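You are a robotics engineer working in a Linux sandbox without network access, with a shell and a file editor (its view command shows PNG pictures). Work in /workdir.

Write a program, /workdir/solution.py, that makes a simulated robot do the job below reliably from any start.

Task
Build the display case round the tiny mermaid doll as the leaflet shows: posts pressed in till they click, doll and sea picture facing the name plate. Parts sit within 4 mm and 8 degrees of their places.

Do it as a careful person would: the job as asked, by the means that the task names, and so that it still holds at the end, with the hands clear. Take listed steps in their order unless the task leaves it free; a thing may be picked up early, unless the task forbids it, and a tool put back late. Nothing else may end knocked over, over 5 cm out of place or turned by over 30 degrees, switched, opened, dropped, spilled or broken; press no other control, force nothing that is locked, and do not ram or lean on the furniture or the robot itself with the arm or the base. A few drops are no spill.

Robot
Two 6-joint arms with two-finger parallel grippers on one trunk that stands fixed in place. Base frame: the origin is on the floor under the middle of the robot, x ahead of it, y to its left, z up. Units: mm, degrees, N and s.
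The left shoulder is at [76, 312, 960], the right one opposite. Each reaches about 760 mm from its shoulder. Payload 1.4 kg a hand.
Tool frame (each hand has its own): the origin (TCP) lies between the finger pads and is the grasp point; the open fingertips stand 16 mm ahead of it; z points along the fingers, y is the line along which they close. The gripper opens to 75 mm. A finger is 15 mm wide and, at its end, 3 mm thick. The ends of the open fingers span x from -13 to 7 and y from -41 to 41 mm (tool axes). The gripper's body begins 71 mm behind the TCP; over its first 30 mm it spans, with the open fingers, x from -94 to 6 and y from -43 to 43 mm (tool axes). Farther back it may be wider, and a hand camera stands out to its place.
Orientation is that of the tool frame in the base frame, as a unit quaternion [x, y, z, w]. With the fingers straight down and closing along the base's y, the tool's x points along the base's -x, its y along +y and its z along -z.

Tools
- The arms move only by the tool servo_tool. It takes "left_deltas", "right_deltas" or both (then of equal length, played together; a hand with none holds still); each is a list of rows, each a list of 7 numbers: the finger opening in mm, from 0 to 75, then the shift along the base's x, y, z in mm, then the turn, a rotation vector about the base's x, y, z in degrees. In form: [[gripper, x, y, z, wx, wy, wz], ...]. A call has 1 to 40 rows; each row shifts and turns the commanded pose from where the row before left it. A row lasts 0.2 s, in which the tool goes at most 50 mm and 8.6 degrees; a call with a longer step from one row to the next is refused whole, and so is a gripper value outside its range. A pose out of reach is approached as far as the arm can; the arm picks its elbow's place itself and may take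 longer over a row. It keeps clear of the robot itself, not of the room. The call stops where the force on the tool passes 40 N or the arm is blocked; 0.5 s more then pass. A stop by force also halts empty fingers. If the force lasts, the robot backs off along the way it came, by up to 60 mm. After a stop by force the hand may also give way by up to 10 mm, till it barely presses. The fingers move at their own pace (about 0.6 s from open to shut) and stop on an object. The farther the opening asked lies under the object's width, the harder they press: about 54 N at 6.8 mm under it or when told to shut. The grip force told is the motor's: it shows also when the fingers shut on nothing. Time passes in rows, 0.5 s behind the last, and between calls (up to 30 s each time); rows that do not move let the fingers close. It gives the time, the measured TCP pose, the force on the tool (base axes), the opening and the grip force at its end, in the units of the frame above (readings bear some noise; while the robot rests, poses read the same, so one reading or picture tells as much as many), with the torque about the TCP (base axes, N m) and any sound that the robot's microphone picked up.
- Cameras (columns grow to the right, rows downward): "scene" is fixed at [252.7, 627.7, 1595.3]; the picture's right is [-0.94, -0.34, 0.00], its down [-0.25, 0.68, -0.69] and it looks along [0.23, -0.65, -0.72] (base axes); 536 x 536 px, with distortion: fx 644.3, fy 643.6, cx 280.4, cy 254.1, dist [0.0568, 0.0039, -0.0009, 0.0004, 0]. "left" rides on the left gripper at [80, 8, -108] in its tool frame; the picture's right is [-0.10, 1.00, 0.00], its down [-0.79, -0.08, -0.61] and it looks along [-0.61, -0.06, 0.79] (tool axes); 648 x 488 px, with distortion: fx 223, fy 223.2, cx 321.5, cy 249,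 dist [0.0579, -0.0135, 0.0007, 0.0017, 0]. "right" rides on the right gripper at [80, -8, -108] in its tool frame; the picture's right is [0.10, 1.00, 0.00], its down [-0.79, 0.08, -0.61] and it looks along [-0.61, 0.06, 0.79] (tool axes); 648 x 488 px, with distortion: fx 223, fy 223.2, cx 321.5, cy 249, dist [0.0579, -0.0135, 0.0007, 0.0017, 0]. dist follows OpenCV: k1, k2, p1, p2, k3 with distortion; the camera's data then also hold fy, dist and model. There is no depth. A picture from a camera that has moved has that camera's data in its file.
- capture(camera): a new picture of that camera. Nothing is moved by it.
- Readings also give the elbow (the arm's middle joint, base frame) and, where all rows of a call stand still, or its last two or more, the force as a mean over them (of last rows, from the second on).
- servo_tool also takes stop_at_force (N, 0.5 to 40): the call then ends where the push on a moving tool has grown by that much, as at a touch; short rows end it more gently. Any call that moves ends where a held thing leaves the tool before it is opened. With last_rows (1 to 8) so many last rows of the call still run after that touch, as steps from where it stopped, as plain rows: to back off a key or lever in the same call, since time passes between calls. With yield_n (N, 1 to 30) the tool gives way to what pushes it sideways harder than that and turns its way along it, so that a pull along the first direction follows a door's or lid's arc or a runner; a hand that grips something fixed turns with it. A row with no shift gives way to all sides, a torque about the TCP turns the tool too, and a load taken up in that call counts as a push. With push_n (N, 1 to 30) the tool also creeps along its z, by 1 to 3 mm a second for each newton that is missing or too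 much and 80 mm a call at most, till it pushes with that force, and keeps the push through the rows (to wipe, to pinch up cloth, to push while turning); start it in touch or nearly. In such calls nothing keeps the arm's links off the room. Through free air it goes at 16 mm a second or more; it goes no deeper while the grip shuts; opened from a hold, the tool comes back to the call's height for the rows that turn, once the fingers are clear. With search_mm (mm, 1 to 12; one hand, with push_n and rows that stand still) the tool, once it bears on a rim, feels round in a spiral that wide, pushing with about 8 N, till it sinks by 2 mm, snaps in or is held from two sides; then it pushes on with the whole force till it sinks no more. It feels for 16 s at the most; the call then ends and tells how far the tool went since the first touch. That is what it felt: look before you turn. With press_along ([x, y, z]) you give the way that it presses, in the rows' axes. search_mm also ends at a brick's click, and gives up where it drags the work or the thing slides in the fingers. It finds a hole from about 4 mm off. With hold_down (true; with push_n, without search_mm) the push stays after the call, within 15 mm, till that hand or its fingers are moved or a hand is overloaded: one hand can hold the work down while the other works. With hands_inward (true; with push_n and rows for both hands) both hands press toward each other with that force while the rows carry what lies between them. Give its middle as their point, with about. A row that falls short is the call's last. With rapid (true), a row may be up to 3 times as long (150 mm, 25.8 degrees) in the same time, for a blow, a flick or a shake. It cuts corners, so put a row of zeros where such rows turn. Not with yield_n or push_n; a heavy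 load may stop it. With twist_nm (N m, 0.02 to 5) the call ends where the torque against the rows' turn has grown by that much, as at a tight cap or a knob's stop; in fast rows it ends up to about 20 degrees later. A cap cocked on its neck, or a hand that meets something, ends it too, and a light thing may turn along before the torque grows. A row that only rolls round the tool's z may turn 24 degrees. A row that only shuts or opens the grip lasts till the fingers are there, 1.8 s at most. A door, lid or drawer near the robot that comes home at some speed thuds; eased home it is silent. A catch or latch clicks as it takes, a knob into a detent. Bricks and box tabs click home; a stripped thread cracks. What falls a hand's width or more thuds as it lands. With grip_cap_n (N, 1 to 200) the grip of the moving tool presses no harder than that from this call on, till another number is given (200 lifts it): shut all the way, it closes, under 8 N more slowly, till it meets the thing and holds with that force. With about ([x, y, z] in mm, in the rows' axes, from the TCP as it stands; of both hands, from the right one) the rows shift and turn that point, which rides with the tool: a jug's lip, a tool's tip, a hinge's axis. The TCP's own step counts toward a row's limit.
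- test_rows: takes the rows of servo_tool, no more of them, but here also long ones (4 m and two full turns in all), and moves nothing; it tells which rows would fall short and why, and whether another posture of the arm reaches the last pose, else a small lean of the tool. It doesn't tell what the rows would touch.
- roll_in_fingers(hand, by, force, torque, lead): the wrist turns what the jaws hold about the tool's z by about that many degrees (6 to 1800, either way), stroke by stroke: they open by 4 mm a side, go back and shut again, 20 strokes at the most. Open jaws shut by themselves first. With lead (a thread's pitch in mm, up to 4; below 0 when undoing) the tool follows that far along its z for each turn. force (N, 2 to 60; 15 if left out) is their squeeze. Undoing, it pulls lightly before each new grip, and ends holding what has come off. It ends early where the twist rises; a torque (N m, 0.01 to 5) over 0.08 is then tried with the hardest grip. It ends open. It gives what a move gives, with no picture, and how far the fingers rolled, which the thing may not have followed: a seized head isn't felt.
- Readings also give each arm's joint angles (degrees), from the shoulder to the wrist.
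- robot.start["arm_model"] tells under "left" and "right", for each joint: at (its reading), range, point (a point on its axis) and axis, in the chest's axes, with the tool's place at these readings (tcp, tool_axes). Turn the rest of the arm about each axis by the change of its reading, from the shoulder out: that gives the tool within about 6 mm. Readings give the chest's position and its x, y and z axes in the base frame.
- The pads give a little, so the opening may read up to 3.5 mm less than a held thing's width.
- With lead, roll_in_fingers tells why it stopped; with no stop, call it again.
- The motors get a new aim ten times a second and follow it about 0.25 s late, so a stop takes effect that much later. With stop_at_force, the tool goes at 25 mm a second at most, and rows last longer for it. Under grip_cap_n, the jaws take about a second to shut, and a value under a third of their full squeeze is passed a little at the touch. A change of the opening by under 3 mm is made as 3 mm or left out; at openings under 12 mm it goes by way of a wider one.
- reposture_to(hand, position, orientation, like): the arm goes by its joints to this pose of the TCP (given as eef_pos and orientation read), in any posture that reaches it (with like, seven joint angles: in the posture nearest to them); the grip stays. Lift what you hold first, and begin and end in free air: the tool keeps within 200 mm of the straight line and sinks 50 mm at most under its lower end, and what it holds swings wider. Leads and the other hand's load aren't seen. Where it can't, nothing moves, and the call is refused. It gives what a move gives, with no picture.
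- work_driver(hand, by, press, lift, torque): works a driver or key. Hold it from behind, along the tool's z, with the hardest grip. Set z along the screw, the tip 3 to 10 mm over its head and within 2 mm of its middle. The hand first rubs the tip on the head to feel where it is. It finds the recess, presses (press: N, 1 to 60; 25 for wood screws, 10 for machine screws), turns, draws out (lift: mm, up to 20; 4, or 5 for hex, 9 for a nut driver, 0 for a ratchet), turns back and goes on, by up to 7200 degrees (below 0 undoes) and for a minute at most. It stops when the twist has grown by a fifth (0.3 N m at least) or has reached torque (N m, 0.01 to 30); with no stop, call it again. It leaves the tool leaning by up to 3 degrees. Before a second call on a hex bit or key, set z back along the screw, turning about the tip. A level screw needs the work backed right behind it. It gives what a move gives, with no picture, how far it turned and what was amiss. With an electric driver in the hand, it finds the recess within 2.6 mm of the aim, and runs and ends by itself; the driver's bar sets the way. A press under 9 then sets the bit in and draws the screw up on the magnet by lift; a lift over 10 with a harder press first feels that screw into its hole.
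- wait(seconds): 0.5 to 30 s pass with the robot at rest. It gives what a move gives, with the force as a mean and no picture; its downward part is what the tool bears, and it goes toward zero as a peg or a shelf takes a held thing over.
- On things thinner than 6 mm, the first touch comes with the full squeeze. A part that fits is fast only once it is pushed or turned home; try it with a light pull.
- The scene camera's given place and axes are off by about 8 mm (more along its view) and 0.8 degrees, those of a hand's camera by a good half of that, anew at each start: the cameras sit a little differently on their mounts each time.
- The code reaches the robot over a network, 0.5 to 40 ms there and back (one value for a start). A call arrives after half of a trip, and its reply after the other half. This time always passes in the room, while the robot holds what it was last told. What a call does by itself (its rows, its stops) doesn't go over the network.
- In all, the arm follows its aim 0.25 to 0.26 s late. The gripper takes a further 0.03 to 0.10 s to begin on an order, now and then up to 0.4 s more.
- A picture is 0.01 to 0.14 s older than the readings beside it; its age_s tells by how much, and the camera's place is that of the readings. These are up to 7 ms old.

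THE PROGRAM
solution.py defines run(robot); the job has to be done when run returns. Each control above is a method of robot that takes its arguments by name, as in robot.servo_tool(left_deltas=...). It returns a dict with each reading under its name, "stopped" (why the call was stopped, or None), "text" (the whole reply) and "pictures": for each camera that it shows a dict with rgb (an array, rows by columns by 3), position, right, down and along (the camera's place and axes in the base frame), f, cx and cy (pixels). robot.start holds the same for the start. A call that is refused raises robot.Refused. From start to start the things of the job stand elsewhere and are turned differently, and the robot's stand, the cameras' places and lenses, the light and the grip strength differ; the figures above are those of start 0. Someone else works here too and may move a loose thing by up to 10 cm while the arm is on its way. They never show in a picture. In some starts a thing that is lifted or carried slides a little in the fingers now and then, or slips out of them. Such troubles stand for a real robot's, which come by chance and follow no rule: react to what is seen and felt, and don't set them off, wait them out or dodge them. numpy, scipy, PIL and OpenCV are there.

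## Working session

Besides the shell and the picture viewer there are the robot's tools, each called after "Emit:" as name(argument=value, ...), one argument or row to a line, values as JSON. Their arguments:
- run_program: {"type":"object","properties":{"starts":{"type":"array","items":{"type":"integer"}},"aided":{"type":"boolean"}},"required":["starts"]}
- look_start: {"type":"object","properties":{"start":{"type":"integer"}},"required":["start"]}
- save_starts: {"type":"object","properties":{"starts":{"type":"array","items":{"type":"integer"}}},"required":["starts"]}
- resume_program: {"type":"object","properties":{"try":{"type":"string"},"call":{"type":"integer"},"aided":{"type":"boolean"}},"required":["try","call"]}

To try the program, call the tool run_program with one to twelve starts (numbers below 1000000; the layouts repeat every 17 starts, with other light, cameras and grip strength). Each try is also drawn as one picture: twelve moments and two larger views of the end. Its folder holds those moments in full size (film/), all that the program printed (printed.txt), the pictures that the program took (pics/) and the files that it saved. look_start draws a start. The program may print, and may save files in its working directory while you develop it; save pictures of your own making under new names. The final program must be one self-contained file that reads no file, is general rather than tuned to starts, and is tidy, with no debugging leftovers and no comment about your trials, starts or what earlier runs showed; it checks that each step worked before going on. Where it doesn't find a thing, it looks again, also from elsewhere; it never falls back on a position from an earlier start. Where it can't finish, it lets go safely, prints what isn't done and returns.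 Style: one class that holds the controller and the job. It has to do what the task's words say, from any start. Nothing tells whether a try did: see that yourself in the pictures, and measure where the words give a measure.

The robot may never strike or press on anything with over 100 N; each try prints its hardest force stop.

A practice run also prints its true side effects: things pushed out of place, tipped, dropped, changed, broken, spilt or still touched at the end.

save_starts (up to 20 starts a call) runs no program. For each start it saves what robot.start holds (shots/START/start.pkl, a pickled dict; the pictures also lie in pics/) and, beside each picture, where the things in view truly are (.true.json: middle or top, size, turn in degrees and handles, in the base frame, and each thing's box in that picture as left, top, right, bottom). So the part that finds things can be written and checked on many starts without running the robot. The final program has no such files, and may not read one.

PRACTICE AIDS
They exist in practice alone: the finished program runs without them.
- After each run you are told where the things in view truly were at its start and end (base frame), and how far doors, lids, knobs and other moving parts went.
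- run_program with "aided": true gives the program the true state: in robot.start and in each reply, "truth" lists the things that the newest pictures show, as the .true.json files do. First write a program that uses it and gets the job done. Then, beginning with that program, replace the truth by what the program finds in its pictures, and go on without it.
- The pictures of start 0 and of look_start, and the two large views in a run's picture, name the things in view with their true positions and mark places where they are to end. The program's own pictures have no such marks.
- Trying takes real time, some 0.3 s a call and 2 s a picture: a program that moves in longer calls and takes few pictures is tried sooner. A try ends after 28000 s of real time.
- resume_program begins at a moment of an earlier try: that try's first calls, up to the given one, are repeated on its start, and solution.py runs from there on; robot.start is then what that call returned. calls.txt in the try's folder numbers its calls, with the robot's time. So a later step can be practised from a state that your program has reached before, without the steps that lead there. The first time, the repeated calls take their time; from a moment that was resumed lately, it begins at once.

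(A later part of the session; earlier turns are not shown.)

```bash
cd /workdir && sed -n 333,368p src/a_head.py && cat src/b_track.py
```

```text
                   axes=np.array([spin(*row[6:])[:3, :3] * row[3:6] for _, row in rows]))
    return shape([ring(17, 12.5), ring(17, 1.9, upright=True)], (15.5, 15.5, 0, 14), (15, 12, 14, 72), (11, 12, 72, 97), lumps=lumps)


def lump_depths(lumps, eye, points):
    """Where the ray to each point enters each lump, as a share of the way to the point (infinite if it misses)."""
    back = np.linalg.inv(lumps.axes)
    start, rays = np.einsum("kij,kj->ki", back, eye - lumps.middles), np.einsum("kij,nj->nki", back, points - eye)
    a, b, c = (rays ** 2).sum(2), (rays * start).sum(2), (start ** 2).sum(1) - 1
    return np.where(b * b > a * c * (1 + 1e-6), (-b - np.sqrt(np.abs(b * b - a * c))) / a, np.inf)


def outline(lumps, eye, edges):
    """The edges that the lumps don't hide from the eye, and the lumps' own outlines against other colours."""
    rows = [edges[lump_depths(lumps, eye, edges[:, :3]).min(1) > 1]]
    for colour, middle, axes in zip(lumps.colours, lumps.middles, lumps.axes):
        toward = np.linalg.solve(axes, eye - middle)
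        angle = np.linspace(0, 2 * np.pi, int(np.sort(norm(axes.T))[1:].sum()) + 4, endpoint=False)[:, None]
        _, first, second = np.linalg.svd(toward[None])[2]
        round_ = np.cos(angle) * first + np.sin(angle) * second
        places = middle + (toward / (toward @ toward) + np.sqrt(1 - 1 / (toward @ toward)) * round_) @ axes.T
        along = np.cross(toward, round_) @ axes.T
        depths = lump_depths(lumps, eye, places)
        seen = (depths.min(1) > 1) & np.isinf(depths[:, lumps.colours == colour]).all(1)
        rows.append(np.c_[places, along / norm(along)[:, None], np.zeros((len(places), 9))][seen])
    return np.vstack(rows)


def finger_shape(opening):
    edges = []
    for way in (-1, 1):
        line = (FINGER + [0, opening / 2, 0]) * [1, way, 1]
        edges += [edge(a, b, (0.6, 0, -0.8), (0.6, 0, -0.8), 3) for a, b in zip(line, line[1:])]
    return shape(edges)


class CaseBuilder:
    """The controller and the job."""

    def __init__(self, robot):
        self.robot = robot
        self.reading = robot.start
        self.cov = np.zeros((0, 0))
        self.clicked = False
        self.random = np.random.default_rng(1)
        self.arms = [self.new_arm("left", -1), self.new_arm("right", 1)]
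        self.kit = {name: self.new_thing(name, name) for name in KIT}
        for name, kind, holder, pose, play in HELD:
            self.kit[name] = self.put(self.new_thing(name, kind), self.kit[holder], pose, play)
        self.plinth = self.kit["plinth"]

    # ------------------------------------------------------------ what is known

    def new_slot(self, spread):
        """Makes room in the filter for quantities with the given uncertainties."""
        slot = np.arange(len(spread)) + len(self.cov)
        self.cov = np.pad(self.cov, (0, len(spread)))
        self.cov[slot, slot] = np.square(spread)
        return slot

    def new_arm(self, name, side):
        arm = Record(name=name, side=side, slot=self.new_slot(ARM_SPREAD), errors=np.zeros(len(ARM_SPREAD)),
                     opening=75.0, held=None, is_arm=True, missing=False, calibrated=False)
        arm.errors[SAG] = USUAL_SAG
        self.read_arm(arm)
        arm.aim = arm.home = arm.told
        arm.mount = inv(arm.told) @ picture(self.reading["pictures"][name]).told
        return arm

    def read_arm(self, arm):
        arm.joints = np.delete(self.reading[arm.name + "_joint angles"], 2)
        arm.loads = bending(arm.side, arm.joints)
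        arm.told = frame(Rotation.from_quat(self.reading[arm.name + "_orientation"]).as_matrix(),
                         self.reading[arm.name + "_eef_pos"])
        arm.width = self.reading[arm.name + "_opening"]
        arm.force = np.array(self.reading[arm.name + "_force"])

    def other(self, arm):
        return self.arms[arm is self.arms[0]]

    def new_thing(self, name, kind):
        return Record(name=name, kind=kind, shape=SHAPES[kind], slot=self.new_slot(np.zeros(6)), parent=None, pose=np.eye(4),
                      is_arm=False, missing=True, built=False, home=None, tally=np.zeros((2, 2)), front_known=kind not in FRONTS)

    def put(self, thing, parent, pose, spread, about=np.eye(4)):
        """Notes that a thing is at a pose in its parent (None: the room), forgetting where it was before."""
        thing.parent, thing.pose, thing.missing = parent, pose, False
        self.cov[thing.slot] = self.cov[:, thing.slot] = 0
        self.loosen(thing, spread, about)
        return thing

    def root(self, thing):
        """What stands on the table, or the arm, that carries a thing."""
        return thing if thing.is_arm or thing.parent is None else self.root(thing.parent)

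    def contents(self, holder):
        return [thing for thing in self.kit.values() if thing.parent is holder]

    def known(self):
        return [thing for thing in self.kit.values() if not self.root(thing).missing]

    def doubt(self, item, spread, about=np.eye(4)):
        """The covariance of a thing's moving by so much along and round the axes of a frame in it, or of an arm's joints."""
        cov, ways = np.zeros_like(self.cov), adjoint(about)
        cov[np.ix_(item.slot[:6], item.slot[:6])] = ways @ np.diag(np.square(spread) + 1e-6) @ ways.T
        return cov

    def loosen(self, thing, spread, about=np.eye(4)):
        self.cov = self.cov + self.doubt(thing, spread, about)

    def mishap(self, thing):
        """The covariance of what may happen to a thing unnoticed: a push, a slide in the fingers or a tilt in its slot."""
        if thing.parent is None:
            return self.doubt(thing, (5, 5, 0, 0, 0, 10 if thing.shape.lumps else 4))
        if thing.parent.is_arm:
            return self.doubt(thing, (3, 0.5, 3, 2, 6, 2), inv(thing.pose))
        return self.doubt(thing, (1.5, 1.5, 1, 2.5, 2, 3))

    def posture(self, arm, errors=None):
        """The arm's true joint angles."""
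        errors = arm.errors if errors is None else errors
        return arm.joints + errors[OFFSET] + arm.loads @ errors[SAG] + errors[PLAY]

    def where(self, item, change=None):
        """The true pose of a thing or of an arm's tool, optionally after a change of the filter's state."""
        if item is None:
            return np.eye(4)
        if item.is_arm:
            errors = item.errors if change is None else item.errors + change[item.slot]
            return shift(z=errors[RISE]) @ chain(item.side, self.posture(item, errors))[0]
        pose = self.where(item.parent, change) @ item.pose
        return pose if change is None else pose @ twist(change[item.slot])

    def lens(self, arm, change=None):
        """The camera's true pose in the tool frame."""
        return arm.mount @ twist((arm.errors if change is None else arm.errors + change[arm.slot])[MOUNT])

    def camera(self, arm, change=None):
        return self.where(arm, change) @ self.lens(arm, change)

    def ways(self, item):
        """How a thing, or an arm's tool, moves in the room with each quantity of the filter."""
        if item is None:
            return np.zeros((6, len(self.cov)))
        if item.is_arm:
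            ways, joints = self.ways(None), adjoint(shift(*self.where(item)[:3, 3])) @ jacobian(item.side, self.posture(item))
            ways[:, item.slot] = np.c_[joints, np.zeros((6, 6)), joints @ item.loads, np.eye(6)[2], joints]
            return ways
        ways = self.ways(item.parent)
        ways[:, item.slot] = adjoint(self.where(item))
        return ways

    def camera_ways(self, arm):
        ways = self.ways(arm)
        ways[:, arm.slot[MOUNT]] = adjoint(self.camera(arm))
        return ways

    def accept(self, change, cov):
        self.cov = (cov + cov.T) / 2
        for arm in self.arms:
            arm.errors = arm.errors + change[arm.slot]
        for thing in self.kit.values():
            thing.pose = thing.pose @ twist(change[thing.slot])

    # ------------------------------------------------------------ tracking

    def snap(self, arm):
        """A picture from a hand's camera, with that hand masked."""
        pic = picture(self.robot.capture(camera=arm.name)["pictures"][arm.name])
        pic.arm, pic.joints, pic.loads = arm, arm.joints, arm.loads
        arm.view = Record(**{**vars(pic), "rgb": None, "soft": None, "maps": None})
        self.mask_hand(pic)
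        return pic

    def mask_hand(self, pic):
        back = inv(self.lens(pic.arm))
        body = [(x, y, z) for x in (-94, 12) for y in (-62, 0, 62) for z in (-66, -110)]
        finger = np.r_[FINGER, [[7, 30, -70], [-90, 30, -70], [-90, 0, -70], [7, 0, -70]]]
        pic.masked[:] = 0
        for points in [body] + [(finger + [0, pic.arm.width / 2, 0]) * [1, way, 1] for way in (-1, 1)]:
            blot(pic.masked, pic, carry(back, points))
        pic.masked[int(project(pic, carry(back, (12, 0, -90)))[1]):] = 1
        pic.masked[:] = cv2.dilate(pic.masked, np.ones((7, 7), np.uint8))

    def hand_boxes(self, arm):
        """Boxes in the tool frame that enclose fingers, body, wrist and camera."""
        boxes = [((-96, -48, -105), (10, 48, -68)), ((-90, -40, -290), (0, 40, -100)), ((0, -22, -135), (98, 22, -92))]
        for back, thick, low, high in ((-15, 6, 2, 17), (-33, 10, -16, 2), (-58, 19, -40, -16), (-88, 30, -70, -40)):
            near, far = arm.width / 2, arm.width / 2 + thick
            boxes += [((back, near, low), (8, far, high)), ((back, -far, low), (8, -near, high))]
        return [(np.array(low, float), np.array(high, float)) for low, high in boxes]

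    def unhidden(self, pic, camera, points, poses, own=None):
        """Which points of the room the camera has in plain view."""
        seen = in_view(pic, carry(inv(camera), points))
        screens = [(poses[t.name], t.shape.boxes, -0.4 if t is own else 0.2 if own and (t is own.parent or t.parent is own) else 1.0)
                   for t in self.known() if not (t.shape.clear or (t is own and t.shape.lumps))]
        screens.append((poses["other hand"], self.hand_boxes(self.other(pic.arm)), 2.0))
        for pose, boxes, pad in screens + [(np.eye(4), TRUNK[:1], 3.0)]:
            back = inv(pose)
            seen[seen] = ~behind(carry(back, camera[:3, 3]), carry(back, points[seen]), boxes, pad)
        return seen

    def poses(self, pic):
        return {**{thing.name: self.where(thing) for thing in self.known()}, "other hand": self.where(self.other(pic.arm))}

    def targets(self, pic, things):
        """For each of the things that shows in the picture: its edges in view and how its pose there follows the state."""
        camera, camera_ways, poses, targets = self.camera(pic.arm), self.camera_ways(pic.arm), self.poses(pic), []
        for thing in things:
            edges, back = thing.shape.edges, inv(poses[thing.name])
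            eye = carry(back, camera[:3, 3])
            sight = eye - edges[:, :3]
            facing = np.maximum((sight * edges[:, 6:9]).sum(1), (sight * edges[:, 9:12]).sum(1)) > 0.03 * norm(sight)
            edges = edges[facing & (norm(sight) < 650)]
            if thing.shape.lumps:
                edges = outline(thing.shape.lumps, eye, edges)
            edges = edges[self.unhidden(pic, camera, carry(poses[thing.name], edges[:, :3]), poses, thing)]
            if len(edges) >= 12:
                targets.append(Record(thing=thing, edges=edges, ways=adjoint(back) @ (self.ways(thing) - camera_ways),
                                      pose_of=lambda change, thing=thing: inv(self.camera(pic.arm, change)) @ self.where(thing, change)))
        return targets

    def scout(self, pic, targets, cov):
        """A first change of state that brings the targets' edges onto the picture's, from as far as the covariance allows."""
        unchanged = np.zeros(len(cov))
        values, vectors = np.linalg.eigh(cov)
        root = vectors * np.sqrt(np.maximum(values, 0))
        every = 1 + sum(len(target.edges) for target in targets) // 500
        look = lambda reach: [edge_peaks(pic, target.pose_of(unchanged), target.edges[::every], reach) for target in targets]
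        ways = np.vstack([slope @ target.ways for target, (slope, _, _) in zip(targets, look(0))]) @ root
        spread = np.percentile(norm(ways), 90)
        if spread < 0.6:
            return unchanged
        values, vectors = np.linalg.eigh(ways.T @ ways / len(ways))
        vectors = vectors[:, values > 0.01]
        _, places, strengths = map(np.vstack, zip(*look(min(3 * spread + 3, 30))))
        return root @ vectors @ best_alignment(ways @ vectors, places, strengths, self.random)

    def fit(self, pic, targets, prior, start=None):
        """Fits the state to the targets' edges. Gives its change, its covariance and the share of edge points in place."""
        change = self.scout(pic, targets, prior) if start is None else start
        owners = np.repeat(range(len(targets)), [len(target.edges) for target in targets])
        for reach in (2.5, 1.5):
            found = [edge_peaks(pic, target.pose_of(change), target.edges, reach) for target in targets]
            slopes, places, strengths = map(np.vstack, zip(*found))
            slopes = np.vstack([slopes[owners == k] @ target.ways for k, target in enumerate(targets)])
            best = np.arange(len(slopes)), (np.sqrt(strengths) * np.exp(-0.5 * (places / (0.8 * reach)) ** 2)).argmax(1)
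            miss, weight = places[best] + slopes @ change, trust(strengths[best])
            for scale in np.array([1, 0.6, 0.4, 0.4]) * reach:
                weighted = slopes.T * (weight / (1 + ((miss - slopes @ change) / scale) ** 2) ** 2)
                cov = np.linalg.solve(np.eye(len(prior)) + prior @ (weighted @ slopes), prior)
                change = cov @ (weighted @ miss)
        matched = (np.abs(miss - slopes @ change) < 0.8) * np.minimum(2 * weight, 1)
        return Record(change=change, cov=cov, prior=prior, share=matched.mean(),
                      shares=np.bincount(owners, matched) / np.bincount(owners))

    def fit_or_doubt(self, pic, targets, doubt):
        """Fits the state; where that goes badly, and clearly better with a further doubt, it gives the latter fit."""
        plain = self.fit(pic, targets, self.cov)
        if plain.share > 0.78:
            return plain
        loose = self.fit(pic, targets, self.cov + doubt)
        needed = plain.share + 0.05 + 10 / sum(len(target.edges) for target in targets)
        return loose if loose.share > max(needed, 0.55) else plain

    def calibrate_camera(self, pic):
        """Finds where the camera sits from the outline of its own fingers."""
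        arm, edges = pic.arm, finger_shape(pic.arm.width).edges
        pic.masked[:] = 0
        steps = grid(span(13, 1), span(13, 1), span(16, 2))
        arm.errors[MOUNT][:3] = steps[edge_score(pic, twists(np.c_[-steps, 0 * steps]) @ inv(arm.mount), edges[::2]).argmax()]
        fingers = Record(edges=edges, pose_of=lambda change: inv(self.lens(arm, change)),
                         ways=adjoint(inv(self.where(arm))) @ (self.ways(arm) - self.camera_ways(arm)))
        fit = self.fit(pic, [fingers], self.cov, np.zeros(len(self.cov)))
        if fit.share > 0.6:
            self.accept(fit.change, fit.cov)

    def track(self, pic, things=None):
        """Updates the state from a picture: from all that matches well together, then from each other thing by itself.

        Tallies in each thing the edge points that showed to this camera and those that matched.
        """
        things, side = things or self.known(), int(pic.arm.side > 0)
        for thing in things:
            thing.tally[side] = 0
        targets = self.targets(pic, things)
        if not targets:
            return
        doubts = [self.mishap(root) / 4 for root in self.known() if root.parent is None and root.name in [self.root(t.thing).name for t in targets]]
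        fit = self.fit_or_doubt(pic, targets, self.doubt(pic.arm, [0.35] * 6) + sum(doubts))
        good = [target for target, share in zip(targets, fit.shares) if share > 0.7]
        rest = [target.thing for target, share in zip(targets, fit.shares) if share <= 0.7]
        for target, share in zip(targets, fit.shares):
            target.thing.tally[side] = len(target.edges) * np.array([1, share])
        if good:
            fit = self.fit(pic, good, fit.prior, fit.change) if rest else fit
            self.accept(fit.change, fit.cov)
        for thing in rest:
            for target in self.targets(pic, [thing]):
                fit = self.fit_or_doubt(pic, [target], self.mishap(thing))
                thing.tally[side] = len(target.edges) * np.array([1, fit.share])
                if fit.share > 0.55:
                    self.accept(fit.change, fit.cov)

    def match(self, thing, unseen=0.0):
        """What share of a thing's edges, and of those of its contents, lay in their places in the better of the last pictures."""
        tally = sum(member.tally for member in [thing] + self.contents(thing))
        return max((matched / shown for shown, matched in tally if shown >= max(25, tally.max() / 4)), default=unseen)
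```

```bash
cd /workdir && cat src/c_move.py src/d_plan.py
```

```text
    # ------------------------------------------------------------ moving

    def command(self, arm, aims):
        """Moves one arm's commanded pose through the aims, a row for each. Gives why it ended early, or None."""
        poses = [arm.aim] + aims
        rows = [[float(arm.opening), *map(float, gap(a, b))] for a, b in zip(poses, aims)]
        self.reading = self.robot.servo_tool(**{arm.name + "_deltas": rows})
        self.clicked |= bool(re.search("heard.*(snap|click)", self.reading["text"]))
        for each in self.arms:
            before = each.joints
            self.read_arm(each)
            kept = np.exp(-np.abs(each.joints - before) / 0.3 - 0.1 * (each is arm))
            slot = each.slot[PLAY]
            each.errors[PLAY] *= kept
            self.cov[slot] *= kept[:, None]
            self.cov[:, slot] *= kept
            self.cov[slot, slot] += (1 - kept ** 2) * PLAY_SPREAD ** 2
        arm.aim = arm.told if self.reading["stopped"] else aims[-1]
        short = re.search(r"\(row (\d+):.*short by ([\d.]+) mm and ([\d.]+) degrees", self.reading["text"])
        if short and not self.reading["stopped"]:
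            back = gap(poses[int(short[1])], poses[int(short[1]) - 1])
            share = (float(short[2]) + float(short[3])) / (norm(back[:3]) + norm(back[3:]) + 1e-6)
            arm.aim = stepped(poses[int(short[1])], back * min(share, 1))
        return self.reading["stopped"] or short and short[0]

    def play(self, arm, readings, rest=1):
        """Leads the motors' aim through joint readings and then rests for some rows. Gives why it ended early, or None."""
        aims = [arm.aim]
        for joints in readings:
            last = aims[-1]
            step = gap(last, chain(arm.side, np.clip(joints, JOINT_LOW + 1, JOINT_HIGH - 1))[0])
            count = int(max(norm(step[:3]) / 48, norm(step[3:]) / 8.4)) + 1
            aims += [stepped(last, step * k / count) for k in range(1, count + 1)]
        aims = aims[1:] + aims[-1:] * rest
        return next(filter(None, (self.command(arm, aims[k:k + 40]) for k in range(0, len(aims), 40))), None)

    def reach(self, arm, pose):
        """The true joint angles that put the tool at a pose."""
        return solve(arm.side, shift(z=-arm.errors[RISE]) @ pose)

    def readings_at(self, arm, posture):
        return posture - arm.errors[OFFSET] - bending(arm.side, posture) @ arm.errors[SAG]

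    def lead(self, arm):
        """How far the motors aim ahead of the joints."""
        return solve(arm.side, arm.aim) - arm.joints + DROOP

    def follow(self, arm, postures, rest=2):
        """Goes through postures, aiming ahead of each by the friction of the joints that move."""
        lead, aims, last = np.clip(self.lead(arm), -FRICTION, FRICTION), [], arm.joints
        for posture in postures:
            joints = self.readings_at(arm, posture)
            share = np.clip(np.abs(joints - last) / 0.3, 0, 1)
            lead = lead + share * (0.9 * FRICTION * np.sign(joints - last) - lead)
            aims.append(joints + lead - DROOP)
            last = joints
        return self.play(arm, aims, rest)

    def line(self, arm, start, end, pace):
        """Postures along a straight line of poses, so many mm apart at most, the start left out."""
        step = gap(start, end)
        count = int(max(norm(step[:3]), 4 * norm(step[3:])) / pace) + 1
        return np.array([self.reach(arm, stepped(start, step * k / count)) for k in range(1, count + 1)])

    def glide(self, arm, pose, pace=15.0):
        return self.follow(arm, self.line(arm, self.where(arm), pose, pace))

    def settle(self, arm, pose, point=(0, 0, 0), within=(1, 1, 1), tries=8):
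        """Nudges the joints through their friction till a point of the tool frame is where the pose has it.

        Gives how far it is off in the end, as a multiple of what is allowed.
        """
        within = np.r_[within, 0.8, 0.8, 0.8]
        spot = shift(*point)
        for _ in range(tries):
            miss = gap(self.where(arm) @ spot, pose @ spot) / within
            if np.abs(miss).max() < 1:
                break
            ways = jacobian(arm.side, arm.joints, spot) / within[:, None]
            step = np.linalg.solve(ways.T @ ways + 0.6 * np.eye(6), ways.T @ miss)
            lead, way = self.lead(arm), np.sign(step) * (np.abs(step) > 0.06)
            lead = np.where(way == 0, lead, way * np.maximum(way * lead, 0.65 * FRICTION))
            self.play(arm, [arm.joints + 0.85 * step + lead - DROOP])
        return np.abs(gap(self.where(arm) @ spot, pose @ spot) / within).max()

    def press(self, arm, pose, force):
        """Pushes straight down at a pose. Each motor aims ahead by its share of the load, so the soft wrist keeps its line."""
        posture = self.reach(arm, pose)
        ways = jacobian(arm.side, posture)
        sinking = np.clip(np.linalg.solve(ways, np.r_[-UP, 0, 0, 0]) / 0.05, -1, 1)
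        lead = -force * np.degrees(ways[2]) / 1000 / STIFFNESS + 0.6 * FRICTION * sinking * (force > 0)
        return self.play(arm, np.linspace(solve(arm.side, arm.aim), self.readings_at(arm, posture) + lead - DROOP, 3)[1:])

    def set_fingers(self, arm, opening):
        arm.opening = opening
        self.play(arm, [])

    # ------------------------------------------------------------ keeping clear

    def body(self, arm, postures, opening, load=None):
        """Middles and radii of balls that fill an arm in each posture, with a load (its shape and pose in the tool)."""
        poses, places = chain(arm.side, np.array(postures))
        balls = hand_balls(opening)
        if load:
            balls = np.r_[balls, np.c_[carry(load[1], load[0].balls[:, :3]), load[0].balls[:, 3]]]
        links = np.concatenate([np.linspace(a, b, 5) for a, b in zip(places[:2], places[1:])]).transpose(1, 0, 2)
        return (np.concatenate([links, carry_by_each(poses, balls[:, :3])], 1) + arm.errors[RISE] * UP,
                np.r_[[46] * links.shape[1], balls[:, 3]])

    def load(self, arm):
        return arm.held and (arm.held.shape, arm.held.pose)

    def surroundings(self, arm, skip=(), with_arm=True):
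        """What an arm has to keep clear of: the things that stand about but those to skip, the leaflet and the robot."""
        things = [thing for thing in self.known() if not self.root(thing).is_arm]
        boxes = [(inv(self.where(thing)), *box) for thing in things if thing.name not in skip for box in thing.shape.boxes]
        boxes += [(np.eye(4), *box) for box in TRUNK]
        spots = np.array([self.where(thing)[:3, 3] for thing in things]).reshape(-1, 3)
        if self.plinth.front_known:
            back = inv(self.where(self.plinth))
            foot = max(carry(back, spots)[:, 1].max(initial=0) + 100, 290)
            boxes.append((back, np.array([-500, foot, 0]), np.array([500, foot + 300, 280])))
        other = self.other(arm)
        return Record(boxes=boxes, spots=spots[:, :2], floor=TABLE + 140 * any(thing.missing for thing in self.kit.values()),
                      arms=[self.body(other, [self.posture(other)], other.width, self.load(other))] * with_arm)

    def clearance(self, arm, postures, around, opening=None, load=None):
        """For each posture, the least distance to the surroundings. Away from the kit, unknown things may stand."""
        middles, radii = self.body(arm, postures, max(arm.width, arm.opening) if opening is None else opening, load)
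        away = np.min(norm(middles[:, 9:, None, :2] - around.spots), -1, initial=1000)
        least = (middles[:, 9:, 2] - radii[9:] - np.maximum(TABLE + np.clip(away - 150, 0, 110), around.floor)).min(1)
        for back, low, high in around.boxes:
            least = np.minimum(least, (box_distance(carry(back, middles[:, 7:]), low, high) - radii[7:]).min(1))
        for others, other_radii in around.arms:
            others, other_radii = others[:, other_radii > 3].reshape(-1, 3), np.tile(other_radii[other_radii > 3], len(others))
            apart = cdist(middles.reshape(-1, 3), others) - other_radii
            least = np.minimum(least, (apart.min(1).reshape(len(middles), -1) - radii).min(1) - 45)
        return least

    def route(self, arm, end):
        """Postures that lead clear of everything to the given one, or None. Two random trees grow till they meet."""
        around, load, start = self.surroundings(arm), self.load(arm), self.posture(arm)
        ends = np.array([start, end])
        at_ends = self.clearance(arm, ends, around, load=load)

        def upright(postures):
            return (chain(arm.side, postures)[0] @ load[1])[:, 2, 2].min() if load else 1

        def free(a, b, margin):
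            postures = between(a, b, 14)
            need = np.minimum(margin, (at_ends - 2 + 0.1 * norm((postures[:, None] - ends) * LEVER)).min(1))
            return upright(postures) > min(0.85, upright(ends) - 0.1) and (self.clearance(arm, postures, around, load=load) > need).all()

        low = np.maximum(ends.min(0) - 35, JOINT_LOW + [6, 6, 12, 6, 6, 6] + arm.errors[OFFSET])
        high = np.minimum(ends.max(0) + 35, JOINT_HIGH - 6 + arm.errors[OFFSET])
        trees, corners = ([[start]], [[end]]), None
        for turn in range(1500):
            margin = 22 - turn / 120
            own, others = trees[turn % 2], trees[1 - turn % 2]
            nearest = lambda tree, posture: min(tree, key=lambda branch: norm((branch[-1] - posture) * LEVER))
            branch = own[0]
            if turn:
                wish = self.random.uniform(low, high)
                branch = nearest(own, wish)
                step = between(branch[-1], wish, self.random.uniform(50, 200))[0]
                if not free(branch[-1], step, margin):
                    continue
                branch = branch + [step]
                own.append(branch)
            rest = nearest(others, branch[-1])
            if free(branch[-1], rest[-1], margin):
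                corners = (branch + rest[::-1])[::1 - 2 * (turn % 2)]
                break
        if corners is None:
            return None
        path = np.vstack([start] + [between(a, b, 7) for a, b in zip(corners, corners[1:])])
        for _ in range(40 * (len(corners) > 2)):
            i, j = sorted(self.random.integers(-4, len(path) + 4, 2).clip(0, len(path) - 1))
            if j > i + 3 and free(path[i], path[j], margin):
                path = np.vstack([path[:i + 1], between(path[i], path[j], 7), path[j + 1:]])
        time = np.cumsum(1 / np.clip(self.clearance(arm, path, around, load=load) / 7, 2, 6))
        return path[np.searchsorted(time, np.linspace(0, time[-1], int(time[-1]) + 2)[1:] - 1e-9)]

    def travel(self, arm, pose):
        """Takes the tool to a pose by a clear way, slowly where it is tight. Tells whether it got there."""
        other = self.other(arm)
        for mover, goal in ((arm, pose), (other, other.home), (arm, pose)):
            if mover is arm or not mover.held:
                path = self.route(mover, self.reach(mover, goal))
                if path is not None and not self.follow(mover, path) and mover is arm:
                    return True
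                if arm.held and not self.holds(arm):
                    break
        return False

    def room(self, arm, poses):
        """Degrees left to the joints' limits, at the worst of the poses."""
        return min(joint_room(self.reach(arm, pose) - arm.errors[OFFSET]) for pose in poses)

    def viewpoint(self, arm, points, poses, avoid, facing=None, own=None, rises=(20, 35, 50, 65), afresh=False):
        """How good the best look at points in the room is, and the tool's pose for it (None if there is none).

        It keeps clear of the bodies to avoid; facing is a level direction along which the look is best.
        """
        middle, options = points.mean(0), []
        for bearing, rise, distance, aside in grid(np.arange(0, 360, 15), rises, (190, 240, 300, 400), (-25, 0, 25)):
            pose = hand_pose((0, 0, 0), bearing + aside, 72 - rise)
            sight = carry(spin(z=bearing) @ spin(y=rise), (1, 0, 0))
            pose[:3, 3] = middle - distance * sight - (pose @ arm.mount)[:3, 3]
            worth = (1 if facing is None else 0.15 + abs(sight @ facing)) / (distance + abs(aside))
            options.append((worth * (self.random.uniform(0.6, 1) if afresh else 1), pose))
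        if not afresh:
            sight = middle - self.camera(arm)[:3, 3]
            worth = (1 if facing is None else 0.15 + abs(sight @ facing) / norm(sight)) / max(norm(sight), 190)
            options.append((1.3 * worth, self.where(arm)))
        around, best = self.surroundings(arm, with_arm=False), (0, None)
        around.arms = avoid
        for worth, pose in sorted(options, key=lambda option: -option[0]):
            if worth < best[0]:
                break
            if self.room(arm, [pose]) > 8 and self.clearance(arm, [self.reach(arm, pose)], around, 75)[0] > 22:
                seen = self.unhidden(arm.view, pose @ self.lens(arm), points, poses, own).mean()
                best = max(best, (worth * (0.02 + 0.98 * seen ** 2), pose), key=lambda option: option[0])
        return best

    def choose(self, things, base, place, sliding=False):
        """The best way to take one of the things to a place in the base's axes: thing, arm, grip and goal; or None."""
        options = []
        for thing, arm in product(things, self.arms):
            how, start = HANDLING[thing.kind], self.where(thing)
            for grip, depth, liking in how.grips:
                rise = depth + 26
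                at_start = self.room(arm, [start @ grip, shift(z=rise) @ start @ grip])
                for turn in ((0,) if sliding else how.turns) * bool(at_start > 3):
                    goal, heights = place @ spin(z=turn), (0, rise if sliding else max(rise, how.entry + 14))
                    at_goal = self.room(arm, [self.where(base) @ goal @ shift(z=z) @ grip for z in heights])
                    if at_goal > 3:
                        options.append(Record(thing=thing, arm=arm, grip=grip, rise=rise, base=base, goal=goal, how=how,
                                              entry=how.entry, rooms=(at_start, at_goal),
                                              worth=liking - 40 / at_start - 60 / at_goal - sliding * (45 - depth) / 6))
        best = None
        for plan in sorted(options, key=lambda plan: -plan.worth):
            if best and plan.worth < best.worth:
                break
            ends = [self.where(plan.thing)] + [self.goal(plan)] * (not sliding)
            postures = [self.reach(plan.arm, shift(z=z) @ end @ plan.grip) for end in ends for z in (0, 15, plan.rise)]
            around = self.surroundings(plan.arm, [plan.thing.name], with_arm=False)
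            plan.clear = self.clearance(plan.arm, postures, around, plan.how.opening).min()
            if sliding:
                around = self.surroundings(plan.arm, [t.name for t in self.contents(plan.thing.parent)], with_arm=False)
                postures = self.line(plan.arm, ends[0] @ plan.grip, self.goal(plan) @ plan.grip, 15)
                plan.clear = min(plan.clear, self.clearance(plan.arm, postures, around, plan.how.opening).min())
            plan.worth -= 60 / np.clip(plan.clear, 1, 15) - 4
            if plan.clear > 3 and (not best or plan.worth > best.worth):
                best = plan
        return best
```

```bash
cd /workdir && cat src/e_find.py src/dev_base.py
```

```text
    # ------------------------------------------------------------ finding things

    def search(self, album, thing, near=None, radius=0.0):
        """The likeliest pose of a thing on the table, anywhere or near a pose, and its best colour score in any one picture."""
        family = [(part, part.pose) for part in self.contents(thing)] + [(thing, np.eye(4))]
        groups = [probes(group.colour, carry(pose, group.points), group.normals @ pose[:3, :3].T)
                  for member, pose in family for group in PROBES[member.kind]]
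        edges = np.vstack([edges_in(pose, member.shape.edges[::2 if member is thing else 5]) for member, pose in family])
        views = [(pic, inv(self.camera(Record(**{**vars(pic.arm), "joints": pic.joints, "loads": pic.loads})))) for pic in album]
        for pic, view in views:
            pic.claimed[:] = 0
            for other in self.known():
                for low, high in other.shape.boxes * (other.kind in ("plinth", "lid", "post") and self.root(other) is not thing):
                    blot(pic.claimed, pic, carry(view @ self.where(other), grid(*zip(low - 2, high + 2))))

        def colours(poses):
            return np.array([colour_score(pic, view @ poses, groups) for pic, view in views])

        def outlines(poses):
            return (colours(poses) ** 2 * [edge_score(pic, view @ poses, edges) for pic, view in views]).sum(0)

        about = shift(*groups[0].points[0])
        if near is None:
            spots = grid(np.arange(120, 820, 4), span(760, 4), (TABLE + about[2, 3],))
        else:
            spots = grid(span(radius + norm(about[:2, 3]), 3), span(radius + norm(about[:2, 3]), 3), (about[2, 3],)) + near[:3, 3]
        chance = sum(in_view(pic, carry(view, spots)) * likeness(pic, groups[0].colour, carry(view, spots)) for pic, view in views)
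        chance = (chance / (chance.max() + 1e-9)) ** 4 + 1e-9
        count = int(np.clip(200 * chance.sum(), 2000, 15000))
        poses = hinge(2, self.random.uniform(0, 360, count))
        poses[:, :3, 3] = spots[self.random.choice(len(spots), count, p=chance / chance.sum())]
        poses = hunt(lambda poses: (colours(poses) ** 2).sum(0), poses @ inv(about), about, (5, 5, 0, 0, 0, 12), self.random, (1, 0.6, 0.4))
        if not thing.shape.lumps:
            poses = hunt(outlines, poses, about, (3, 3, 0, 0, 0, 5), self.random)
        turns = {"plinth": (0, 90, 180, 270), "lid": (0, 90, 180, 270)}.get(thing.kind, (0,))
        if thing.kind == "plinth" and self.contents(thing):
            turns = (0,)
        best = min((poses[0] @ spin(z=turn) for turn in turns), key=lambda pose: abs(heading(inv(thing.pose) @ pose)))
        return best, colours(best[None]).max()

    def stand(self, thing, pose, spread=1.0):
        """Notes that a thing stands on the table, about at a pose."""
        self.put(thing, None, pose, np.multiply((4, 4, 0, 0, 0, 12 if thing.shape.lumps else 3), spread))

    def try_out(self, thing, pose, pics, spread=1.0):
        """Takes a thing to stand at a pose, if its edges bear that out in the pictures."""
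        before = (self.cov, [(arm, arm.errors) for arm in self.arms], [(t, t.pose, t.missing) for t in self.kit.values()])
        self.cov = self.cov.copy()
        self.stand(thing, pose, spread)
        for member in [thing] + self.contents(thing):
            member.tally[:] = 0
        for pic in pics:
            self.track(pic, [thing] + self.contents(thing))
        if self.match(thing) > 0.55:
            thing.home = thing.pose if thing.home is None else thing.home
            return True
        self.cov = before[0]
        for arm, errors in before[1]:
            arm.errors = errors
        for other, pose, missing in before[2]:
            other.pose, other.missing = pose, missing
        return False

    def glance(self, arm):
        """Takes a picture and learns from it. The plinth, being easiest to find, first tells how the arm differs from its readings."""
        pic, plinth = self.snap(arm), self.plinth
        for thing in self.kit.values():
            thing.tally[:] = 0
        if arm.calibrated:
            self.track(pic)
        elif plinth.missing:
            pose, score = self.search([pic], plinth)
            arm.calibrated = score > 0.55 and self.try_out(plinth, pose, [pic], 8)
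        else:
            pose, score = self.search([pic], plinth, plinth.pose, 90)
            if score > 0.55:
                ways = adjoint(inv(plinth.pose)) @ (self.ways(plinth) - self.camera_ways(arm))
                gain = self.cov @ ways.T @ np.linalg.inv(ways @ self.cov @ ways.T + 9 * np.eye(6))
                self.accept(gain @ untwist(inv(plinth.pose) @ pose), self.cov - gain @ ways @ self.cov)
                self.track(pic)
                arm.calibrated = self.match(plinth) > 0.6
        self.find_fronts(pic)
        return pic

    def find_fronts(self, pic):
        """Tells, if the picture shows it, which side of the plinth has the name plate and which of the backdrop the picture."""
        for thing in self.known():
            if not thing.front_known and self.match(thing) > 0.55:
                turns, groups = FRONTS[thing.kind]
                scores = colour_score(pic, inv(self.camera(pic.arm)) @ self.where(thing) @ hinge(2, np.array(turns)), groups)
                if scores.max() > 0.6 and np.sort(scores)[-2] < 0.52:
                    self.put(thing, thing.parent, thing.pose @ spin(z=turns[scores.argmax()]), PANE_PLAY if thing.parent else (1, 1, 0, 0, 0, 0.5))
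                    thing.front_known = True

    def close_look(self, thing):
        """Takes a free hand to where it sees a thing well. Gives that arm, or None."""
        low, high = np.min([box[0] for box in thing.shape.boxes], 0), np.max([box[1] for box in thing.shape.boxes], 0)
        points = carry(self.where(thing), grid(*zip(low, high + 60 * UP * bool(self.contents(thing)))))
        options = []
        for arm in self.arms:
            if arm.calibrated and not arm.held:
                poses = {**self.poses(arm.view), **{t.name: shift() for t in [thing] + self.contents(thing)}}
                avoid = self.surroundings(arm).arms
                options.append((*self.viewpoint(arm, points, poses, avoid, rises=(25, 35, 50), afresh=True), arm))
        _, pose, arm = max(options, key=lambda option: option[0], default=(0, None, None))
        return arm if pose is not None and self.travel(arm, pose) else None

    def find(self, thing, album):
        """Seeks a missing thing in the album's pictures, and makes sure of it from close by."""
        pose, score = self.search(album, thing)
        if score > 0.42:
            self.stand(thing, pose)
            arm = self.close_look(thing)
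            thing.missing = True
            if arm:
                album.append(self.glance(arm))
                pose, score = self.search(album[-1:] if thing.shape.lumps else album, thing, pose, 35)
                if score > 0.48 and self.try_out(thing, pose, album[-1:]):
                    self.find_fronts(album[-1])

    def survey(self):
        """Looks from one place after another till it knows where all of the kit is and which way it faces."""
        album = [self.snap(arm) for arm in self.arms if arm.calibrated]
        for count, (side, place, azimuth, lean) in enumerate(OUTLOOKS):
            arm = self.arms[side > 0]
            if not arm.held and self.travel(arm, hand_pose(place + self.random.normal(0, 15, 3) * (count >= len(OUTLOOKS)), azimuth, lean)):
                album.append(self.glance(arm))
            usable = [pic for pic in album if pic.arm.calibrated][-7:]
            for thing in self.kit.values():
                if thing.missing and len(usable) >= 4:
                    self.find(thing, usable)
            if all(thing.front_known and not thing.missing for thing in self.kit.values()):
                return
        raise RuntimeError("I can't make out the " + ", ".join(t.name for t in self.kit.values() if t.missing or not t.front_known))

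    def look(self, *arms):
        """Looks with the given hands' cameras, or with both. Gives the pictures."""
        for arm in self.arms:
            if arm.held:
                self.loosen(arm.held, (0.4, 0.1, 0.4, 0.15, 0.4, 0.15), inv(arm.held.pose))
        pics = [self.snap(arm) for arm in arms or self.arms]
        for thing in self.kit.values():
            thing.tally[:] = 0
        for pic in sorted(pics, key=lambda pic: not pic.arm.held):
            self.track(pic)
        return pics

    def all_in_place(self, needed):
        """Looks whether the things stand where they were, and finds those that don't. Tells whether the needed one did."""
        pics, needed = self.look(), self.root(needed)
        was = self.where(needed)
        for thing in self.known():
            of_use = thing.kind not in ("rack", "block") or self.contents(thing)
            if thing.parent is None and of_use and self.match(thing, thing is not needed) < 0.5:
                pose, score = self.search(pics, thing, thing.pose, 125)
                if not (score > 0.5 and self.try_out(thing, pose, pics)) and thing is needed:
                    thing.missing = True
        if needed.missing:
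            self.survey()
            return False
        return np.abs(gap(was, self.where(needed))).max() < 8

import zlib, pickle, os, sys, time, traceback
np.set_printoptions(precision=2, suppress=True, linewidth=200)
LOG = open('log.txt', 'w')
def say(*a): print(*a, file=LOG, flush=True)
class Spy:
    def __init__(s, robot): s.r = robot; s.start = robot.start; s.truth = robot.start.get('truth')
    def __getattr__(s, n): return getattr(s.r, n)
    def capture(s, **k):
        r = s.r.capture(**k); s.truth = r.get('truth'); return r
TN = {'plinth': 'case plinth', 'lid': 'case lid', 'doll': 'tiny mermaid doll', 'block': 'post block', 'rack': 'slotted block', 'post': 'grooved post', 'pane': 'clear pane', 'backdrop': 'sea backdrop'}
MID = {'plinth': 11, 'lid': 19.5, 'doll': 48.5, 'block': 9, 'rack': 10, 'post': 63, 'pane': 56.5, 'backdrop': 56.5}
class Dev(CaseBuilder):
    shots = 0; base = 0; seen = None
    def __init__(s, robot): super().__init__(Spy(robot))
    def state(s): return {k: v for k, v in s.__dict__.items() if k not in ('robot', 'reading')}
    def snap(s, arm):
        pic = super().snap(arm); s.shots += 1; pic.n = s.shots; pic.call = s.robot._n + s.base; pic.truth = s.robot.truth
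        st = s.state(); sh = [(t, t.shape) for t in s.kit.values()]
        for t, _ in sh: t.shape = None
        open(f'shot{pic.n:03d}.pkl', 'wb').write(zlib.compress(pickle.dumps((st, {k: v for k, v in pic.__dict__.items() if k not in ('soft', 'maps', 'claimed', 'rgb')} | {'png': cv2.imencode('.png', pic.rgb)[1]})), 1))
        for t, x in sh: t.shape = x
        s.seen = s.seen or {}
        for t in pic.truth or []:
            if t['name'] in [TN[k] for k in KIT] + ['sea backdrop']:
                o = s.seen.get(t['name'])
                if o and norm(np.subtract(o['centre'], t['centre'])) > 6 and not any(a.held and TN[a.held.kind] == t['name'] for a in s.arms): say('TRUE MOVE', t['name'], o['centre'], o['yaw'], '->', t['centre'], t['yaw'], t['tilt'])
                s.seen[t['name']] = t
        return pic
    def errors(s, pics):
        out = []; T = [t for p in pics for t in p.truth or []]
        if not T or s.plinth.missing or 'case plinth' not in s.seen: return ''
        tp = s.seen['case plinth']; TP = shift(*tp['centre'][:2], TABLE) @ spin(z=tp['yaw'])
        B = min((s.where(s.plinth) @ spin(z=k) for k in (0, 90, 180, 270)), key=lambda P: abs(heading(inv(TP) @ P))); fix = TP @ inv(B)
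        for t in s.known():
            c = [u for u in T if u['name'] == TN[t.kind]]
            if not c or (t.kind in ('post', 'pane') and not t.tally.any()): continue
            P = fix @ s.where(t); m = carry(P, (0, 0, MID[t.kind])); u = min(c, key=lambda u: norm(m - u['centre'])); d = m - u['centre']
            dy = wrap(heading(P) - u['yaw'], {'doll': 360, 'backdrop': 360, 'rack': 180, 'block': 180, 'pane': 180}.get(t.kind, 90))
            if norm(d) > (4 if t.parent and t.parent.is_arm else 6) or (abs(dy) > 5 and u['tilt'] < 20): out.append(f"{t.name}{d.round()}y{dy:.0f}t{u['tilt']}")
        return ' OFF ' + ' '.join(out) if out else ''
    def track(s, pic, things=None):
        s.loose = []; super().track(pic, things); i = int(pic.arm.side > 0)
        say('  track', f"{pic.arm.name[0]}{pic.n}", ' '.join(f"{t.name.replace(' ', '')}:{100 * t.tally[i, 1] / t.tally[i, 0]:.0f}" for t in things or s.kit.values() if t.tally[i, 0]), *s.loose, s.errors([pic]))
    def fit_or_doubt(s, pic, targets, doubt):
        r = super().fit_or_doubt(pic, targets, doubt)
        if r.prior is not s.cov: s.loose.append('LOOSE:' + (targets[0].thing.name + str(r.change[targets[0].thing.slot].round().astype(int)) if len(targets) == 1 else 'all'))
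        return r
    def command(s, arm, rows):
        r = super().command(arm, rows)
        extra = [l for l in s.reading['text'].split('\n') if not l.startswith(('left_', 'right_', 'time', 'chest', 'left joints', 'right joints', 'stops so far', 'truth'))]
        say(f"   #{s.robot._n + s.base} t={s.reading['time']} {arm.name[0]} n={len(rows)} p={s.where(arm)[:3,3].round(1)} lag={gap(arm.told, arm.aim).round(1)} F={arm.force} w={arm.width}")
        if extra or r: say('TEXT', *extra, r or '')
        return r
    def do_step(s, name, *a):
        s.checkpoint(name.replace(' ', '_')); say('=====', name, s.reading['time']); super().do_step(name, *a)
    def checkpoint(s, name):
        pickle.dump(s.state(), open(f'ck_{name}.pkl', 'wb')); say('CHECKPOINT', name, 'call', s.robot._n + s.base)
def resume(robot, path, call, cls=None):
    b = (cls or Dev).__new__(cls or Dev); b.__dict__.update(pickle.load(open('/workdir/runs/' + path, 'rb'))); b.robot = Spy(robot); b.reading = robot.start; b.base = call - 1
    for t in b.kit.values(): t.shape = SHAPES[t.kind]
    for a in b.arms:
        j = a.joints; b.read_arm(a); assert np.abs(j - a.joints).max() < 1, 'wrong resume point'
    return b
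def gripinfo(g):
    z = g[:3, 2]; az = np.degrees(np.arctan2(-g[0, 1], g[1, 1]))
    return f"az{az:.0f} ln{np.degrees(np.arctan2(z[0]*np.cos(np.radians(az))+z[1]*np.sin(np.radians(az)),-z[2])):.0f} x{g[0,3]:.0f} z{g[2,3]:.0f}"
def fmt(x):
    if isinstance(x, Record):
        if hasattr(x, 'grip'): return f"[{x.thing.name} {x.arm.name} {gripinfo(x.grip)} rooms {np.round(x.rooms)} clear {x.clear:.0f} worth {x.worth:.1f}]"
        return getattr(x, 'name', None) or f"pic{getattr(x, 'n', '')}"
    if isinstance(x, np.ndarray): return f'{x[:3, 3].round(1)}y{heading(x):.0f}' if x.shape == (4, 4) else str(x) if x.size < 8 else f'<{x.shape}>'
    if isinstance(x, (float, np.floating)): return f'{x:.2f}'
    if isinstance(x, (list, tuple)): return '(' + ','.join(map(fmt, x)) + ')' if len(x) < 9 else '<list>'
    if isinstance(x, dict): return '<dict>'
    return getattr(x, '__name__', None) or str(x)
def traced(name):
    f = getattr(CaseBuilder, name)
    def g(s, *a, **k):
        plan = a[0] if a and isinstance(a[0], Record) and hasattr(a[0], 'grip') else None
        t0 = time.process_time(); r = f(s, *a, **k)
        say(f'{name}({",".join(map(fmt, a[bool(plan):]))}) -> {fmt(r)} cpu{time.process_time() - t0:.0f}', 'astray ' + str(s.astray(plan).round(1)) if plan else '')
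        return r
    setattr(Dev, name, g)
for n in 'choose route viewpoint pick lift align lower seat_post seat_pane set_down place release bring slide_rack search try_out close_look all_in_place find_in_hand'.split():
    if hasattr(CaseBuilder, n): traced(n)
def run(robot):
    b = Dev(robot)
    try: b.run()
    except Exception: say('CRASH', traceback.format_exc()); raise
    say('END', b.reading['time'], sum(t.built for t in b.kit.values()))
```

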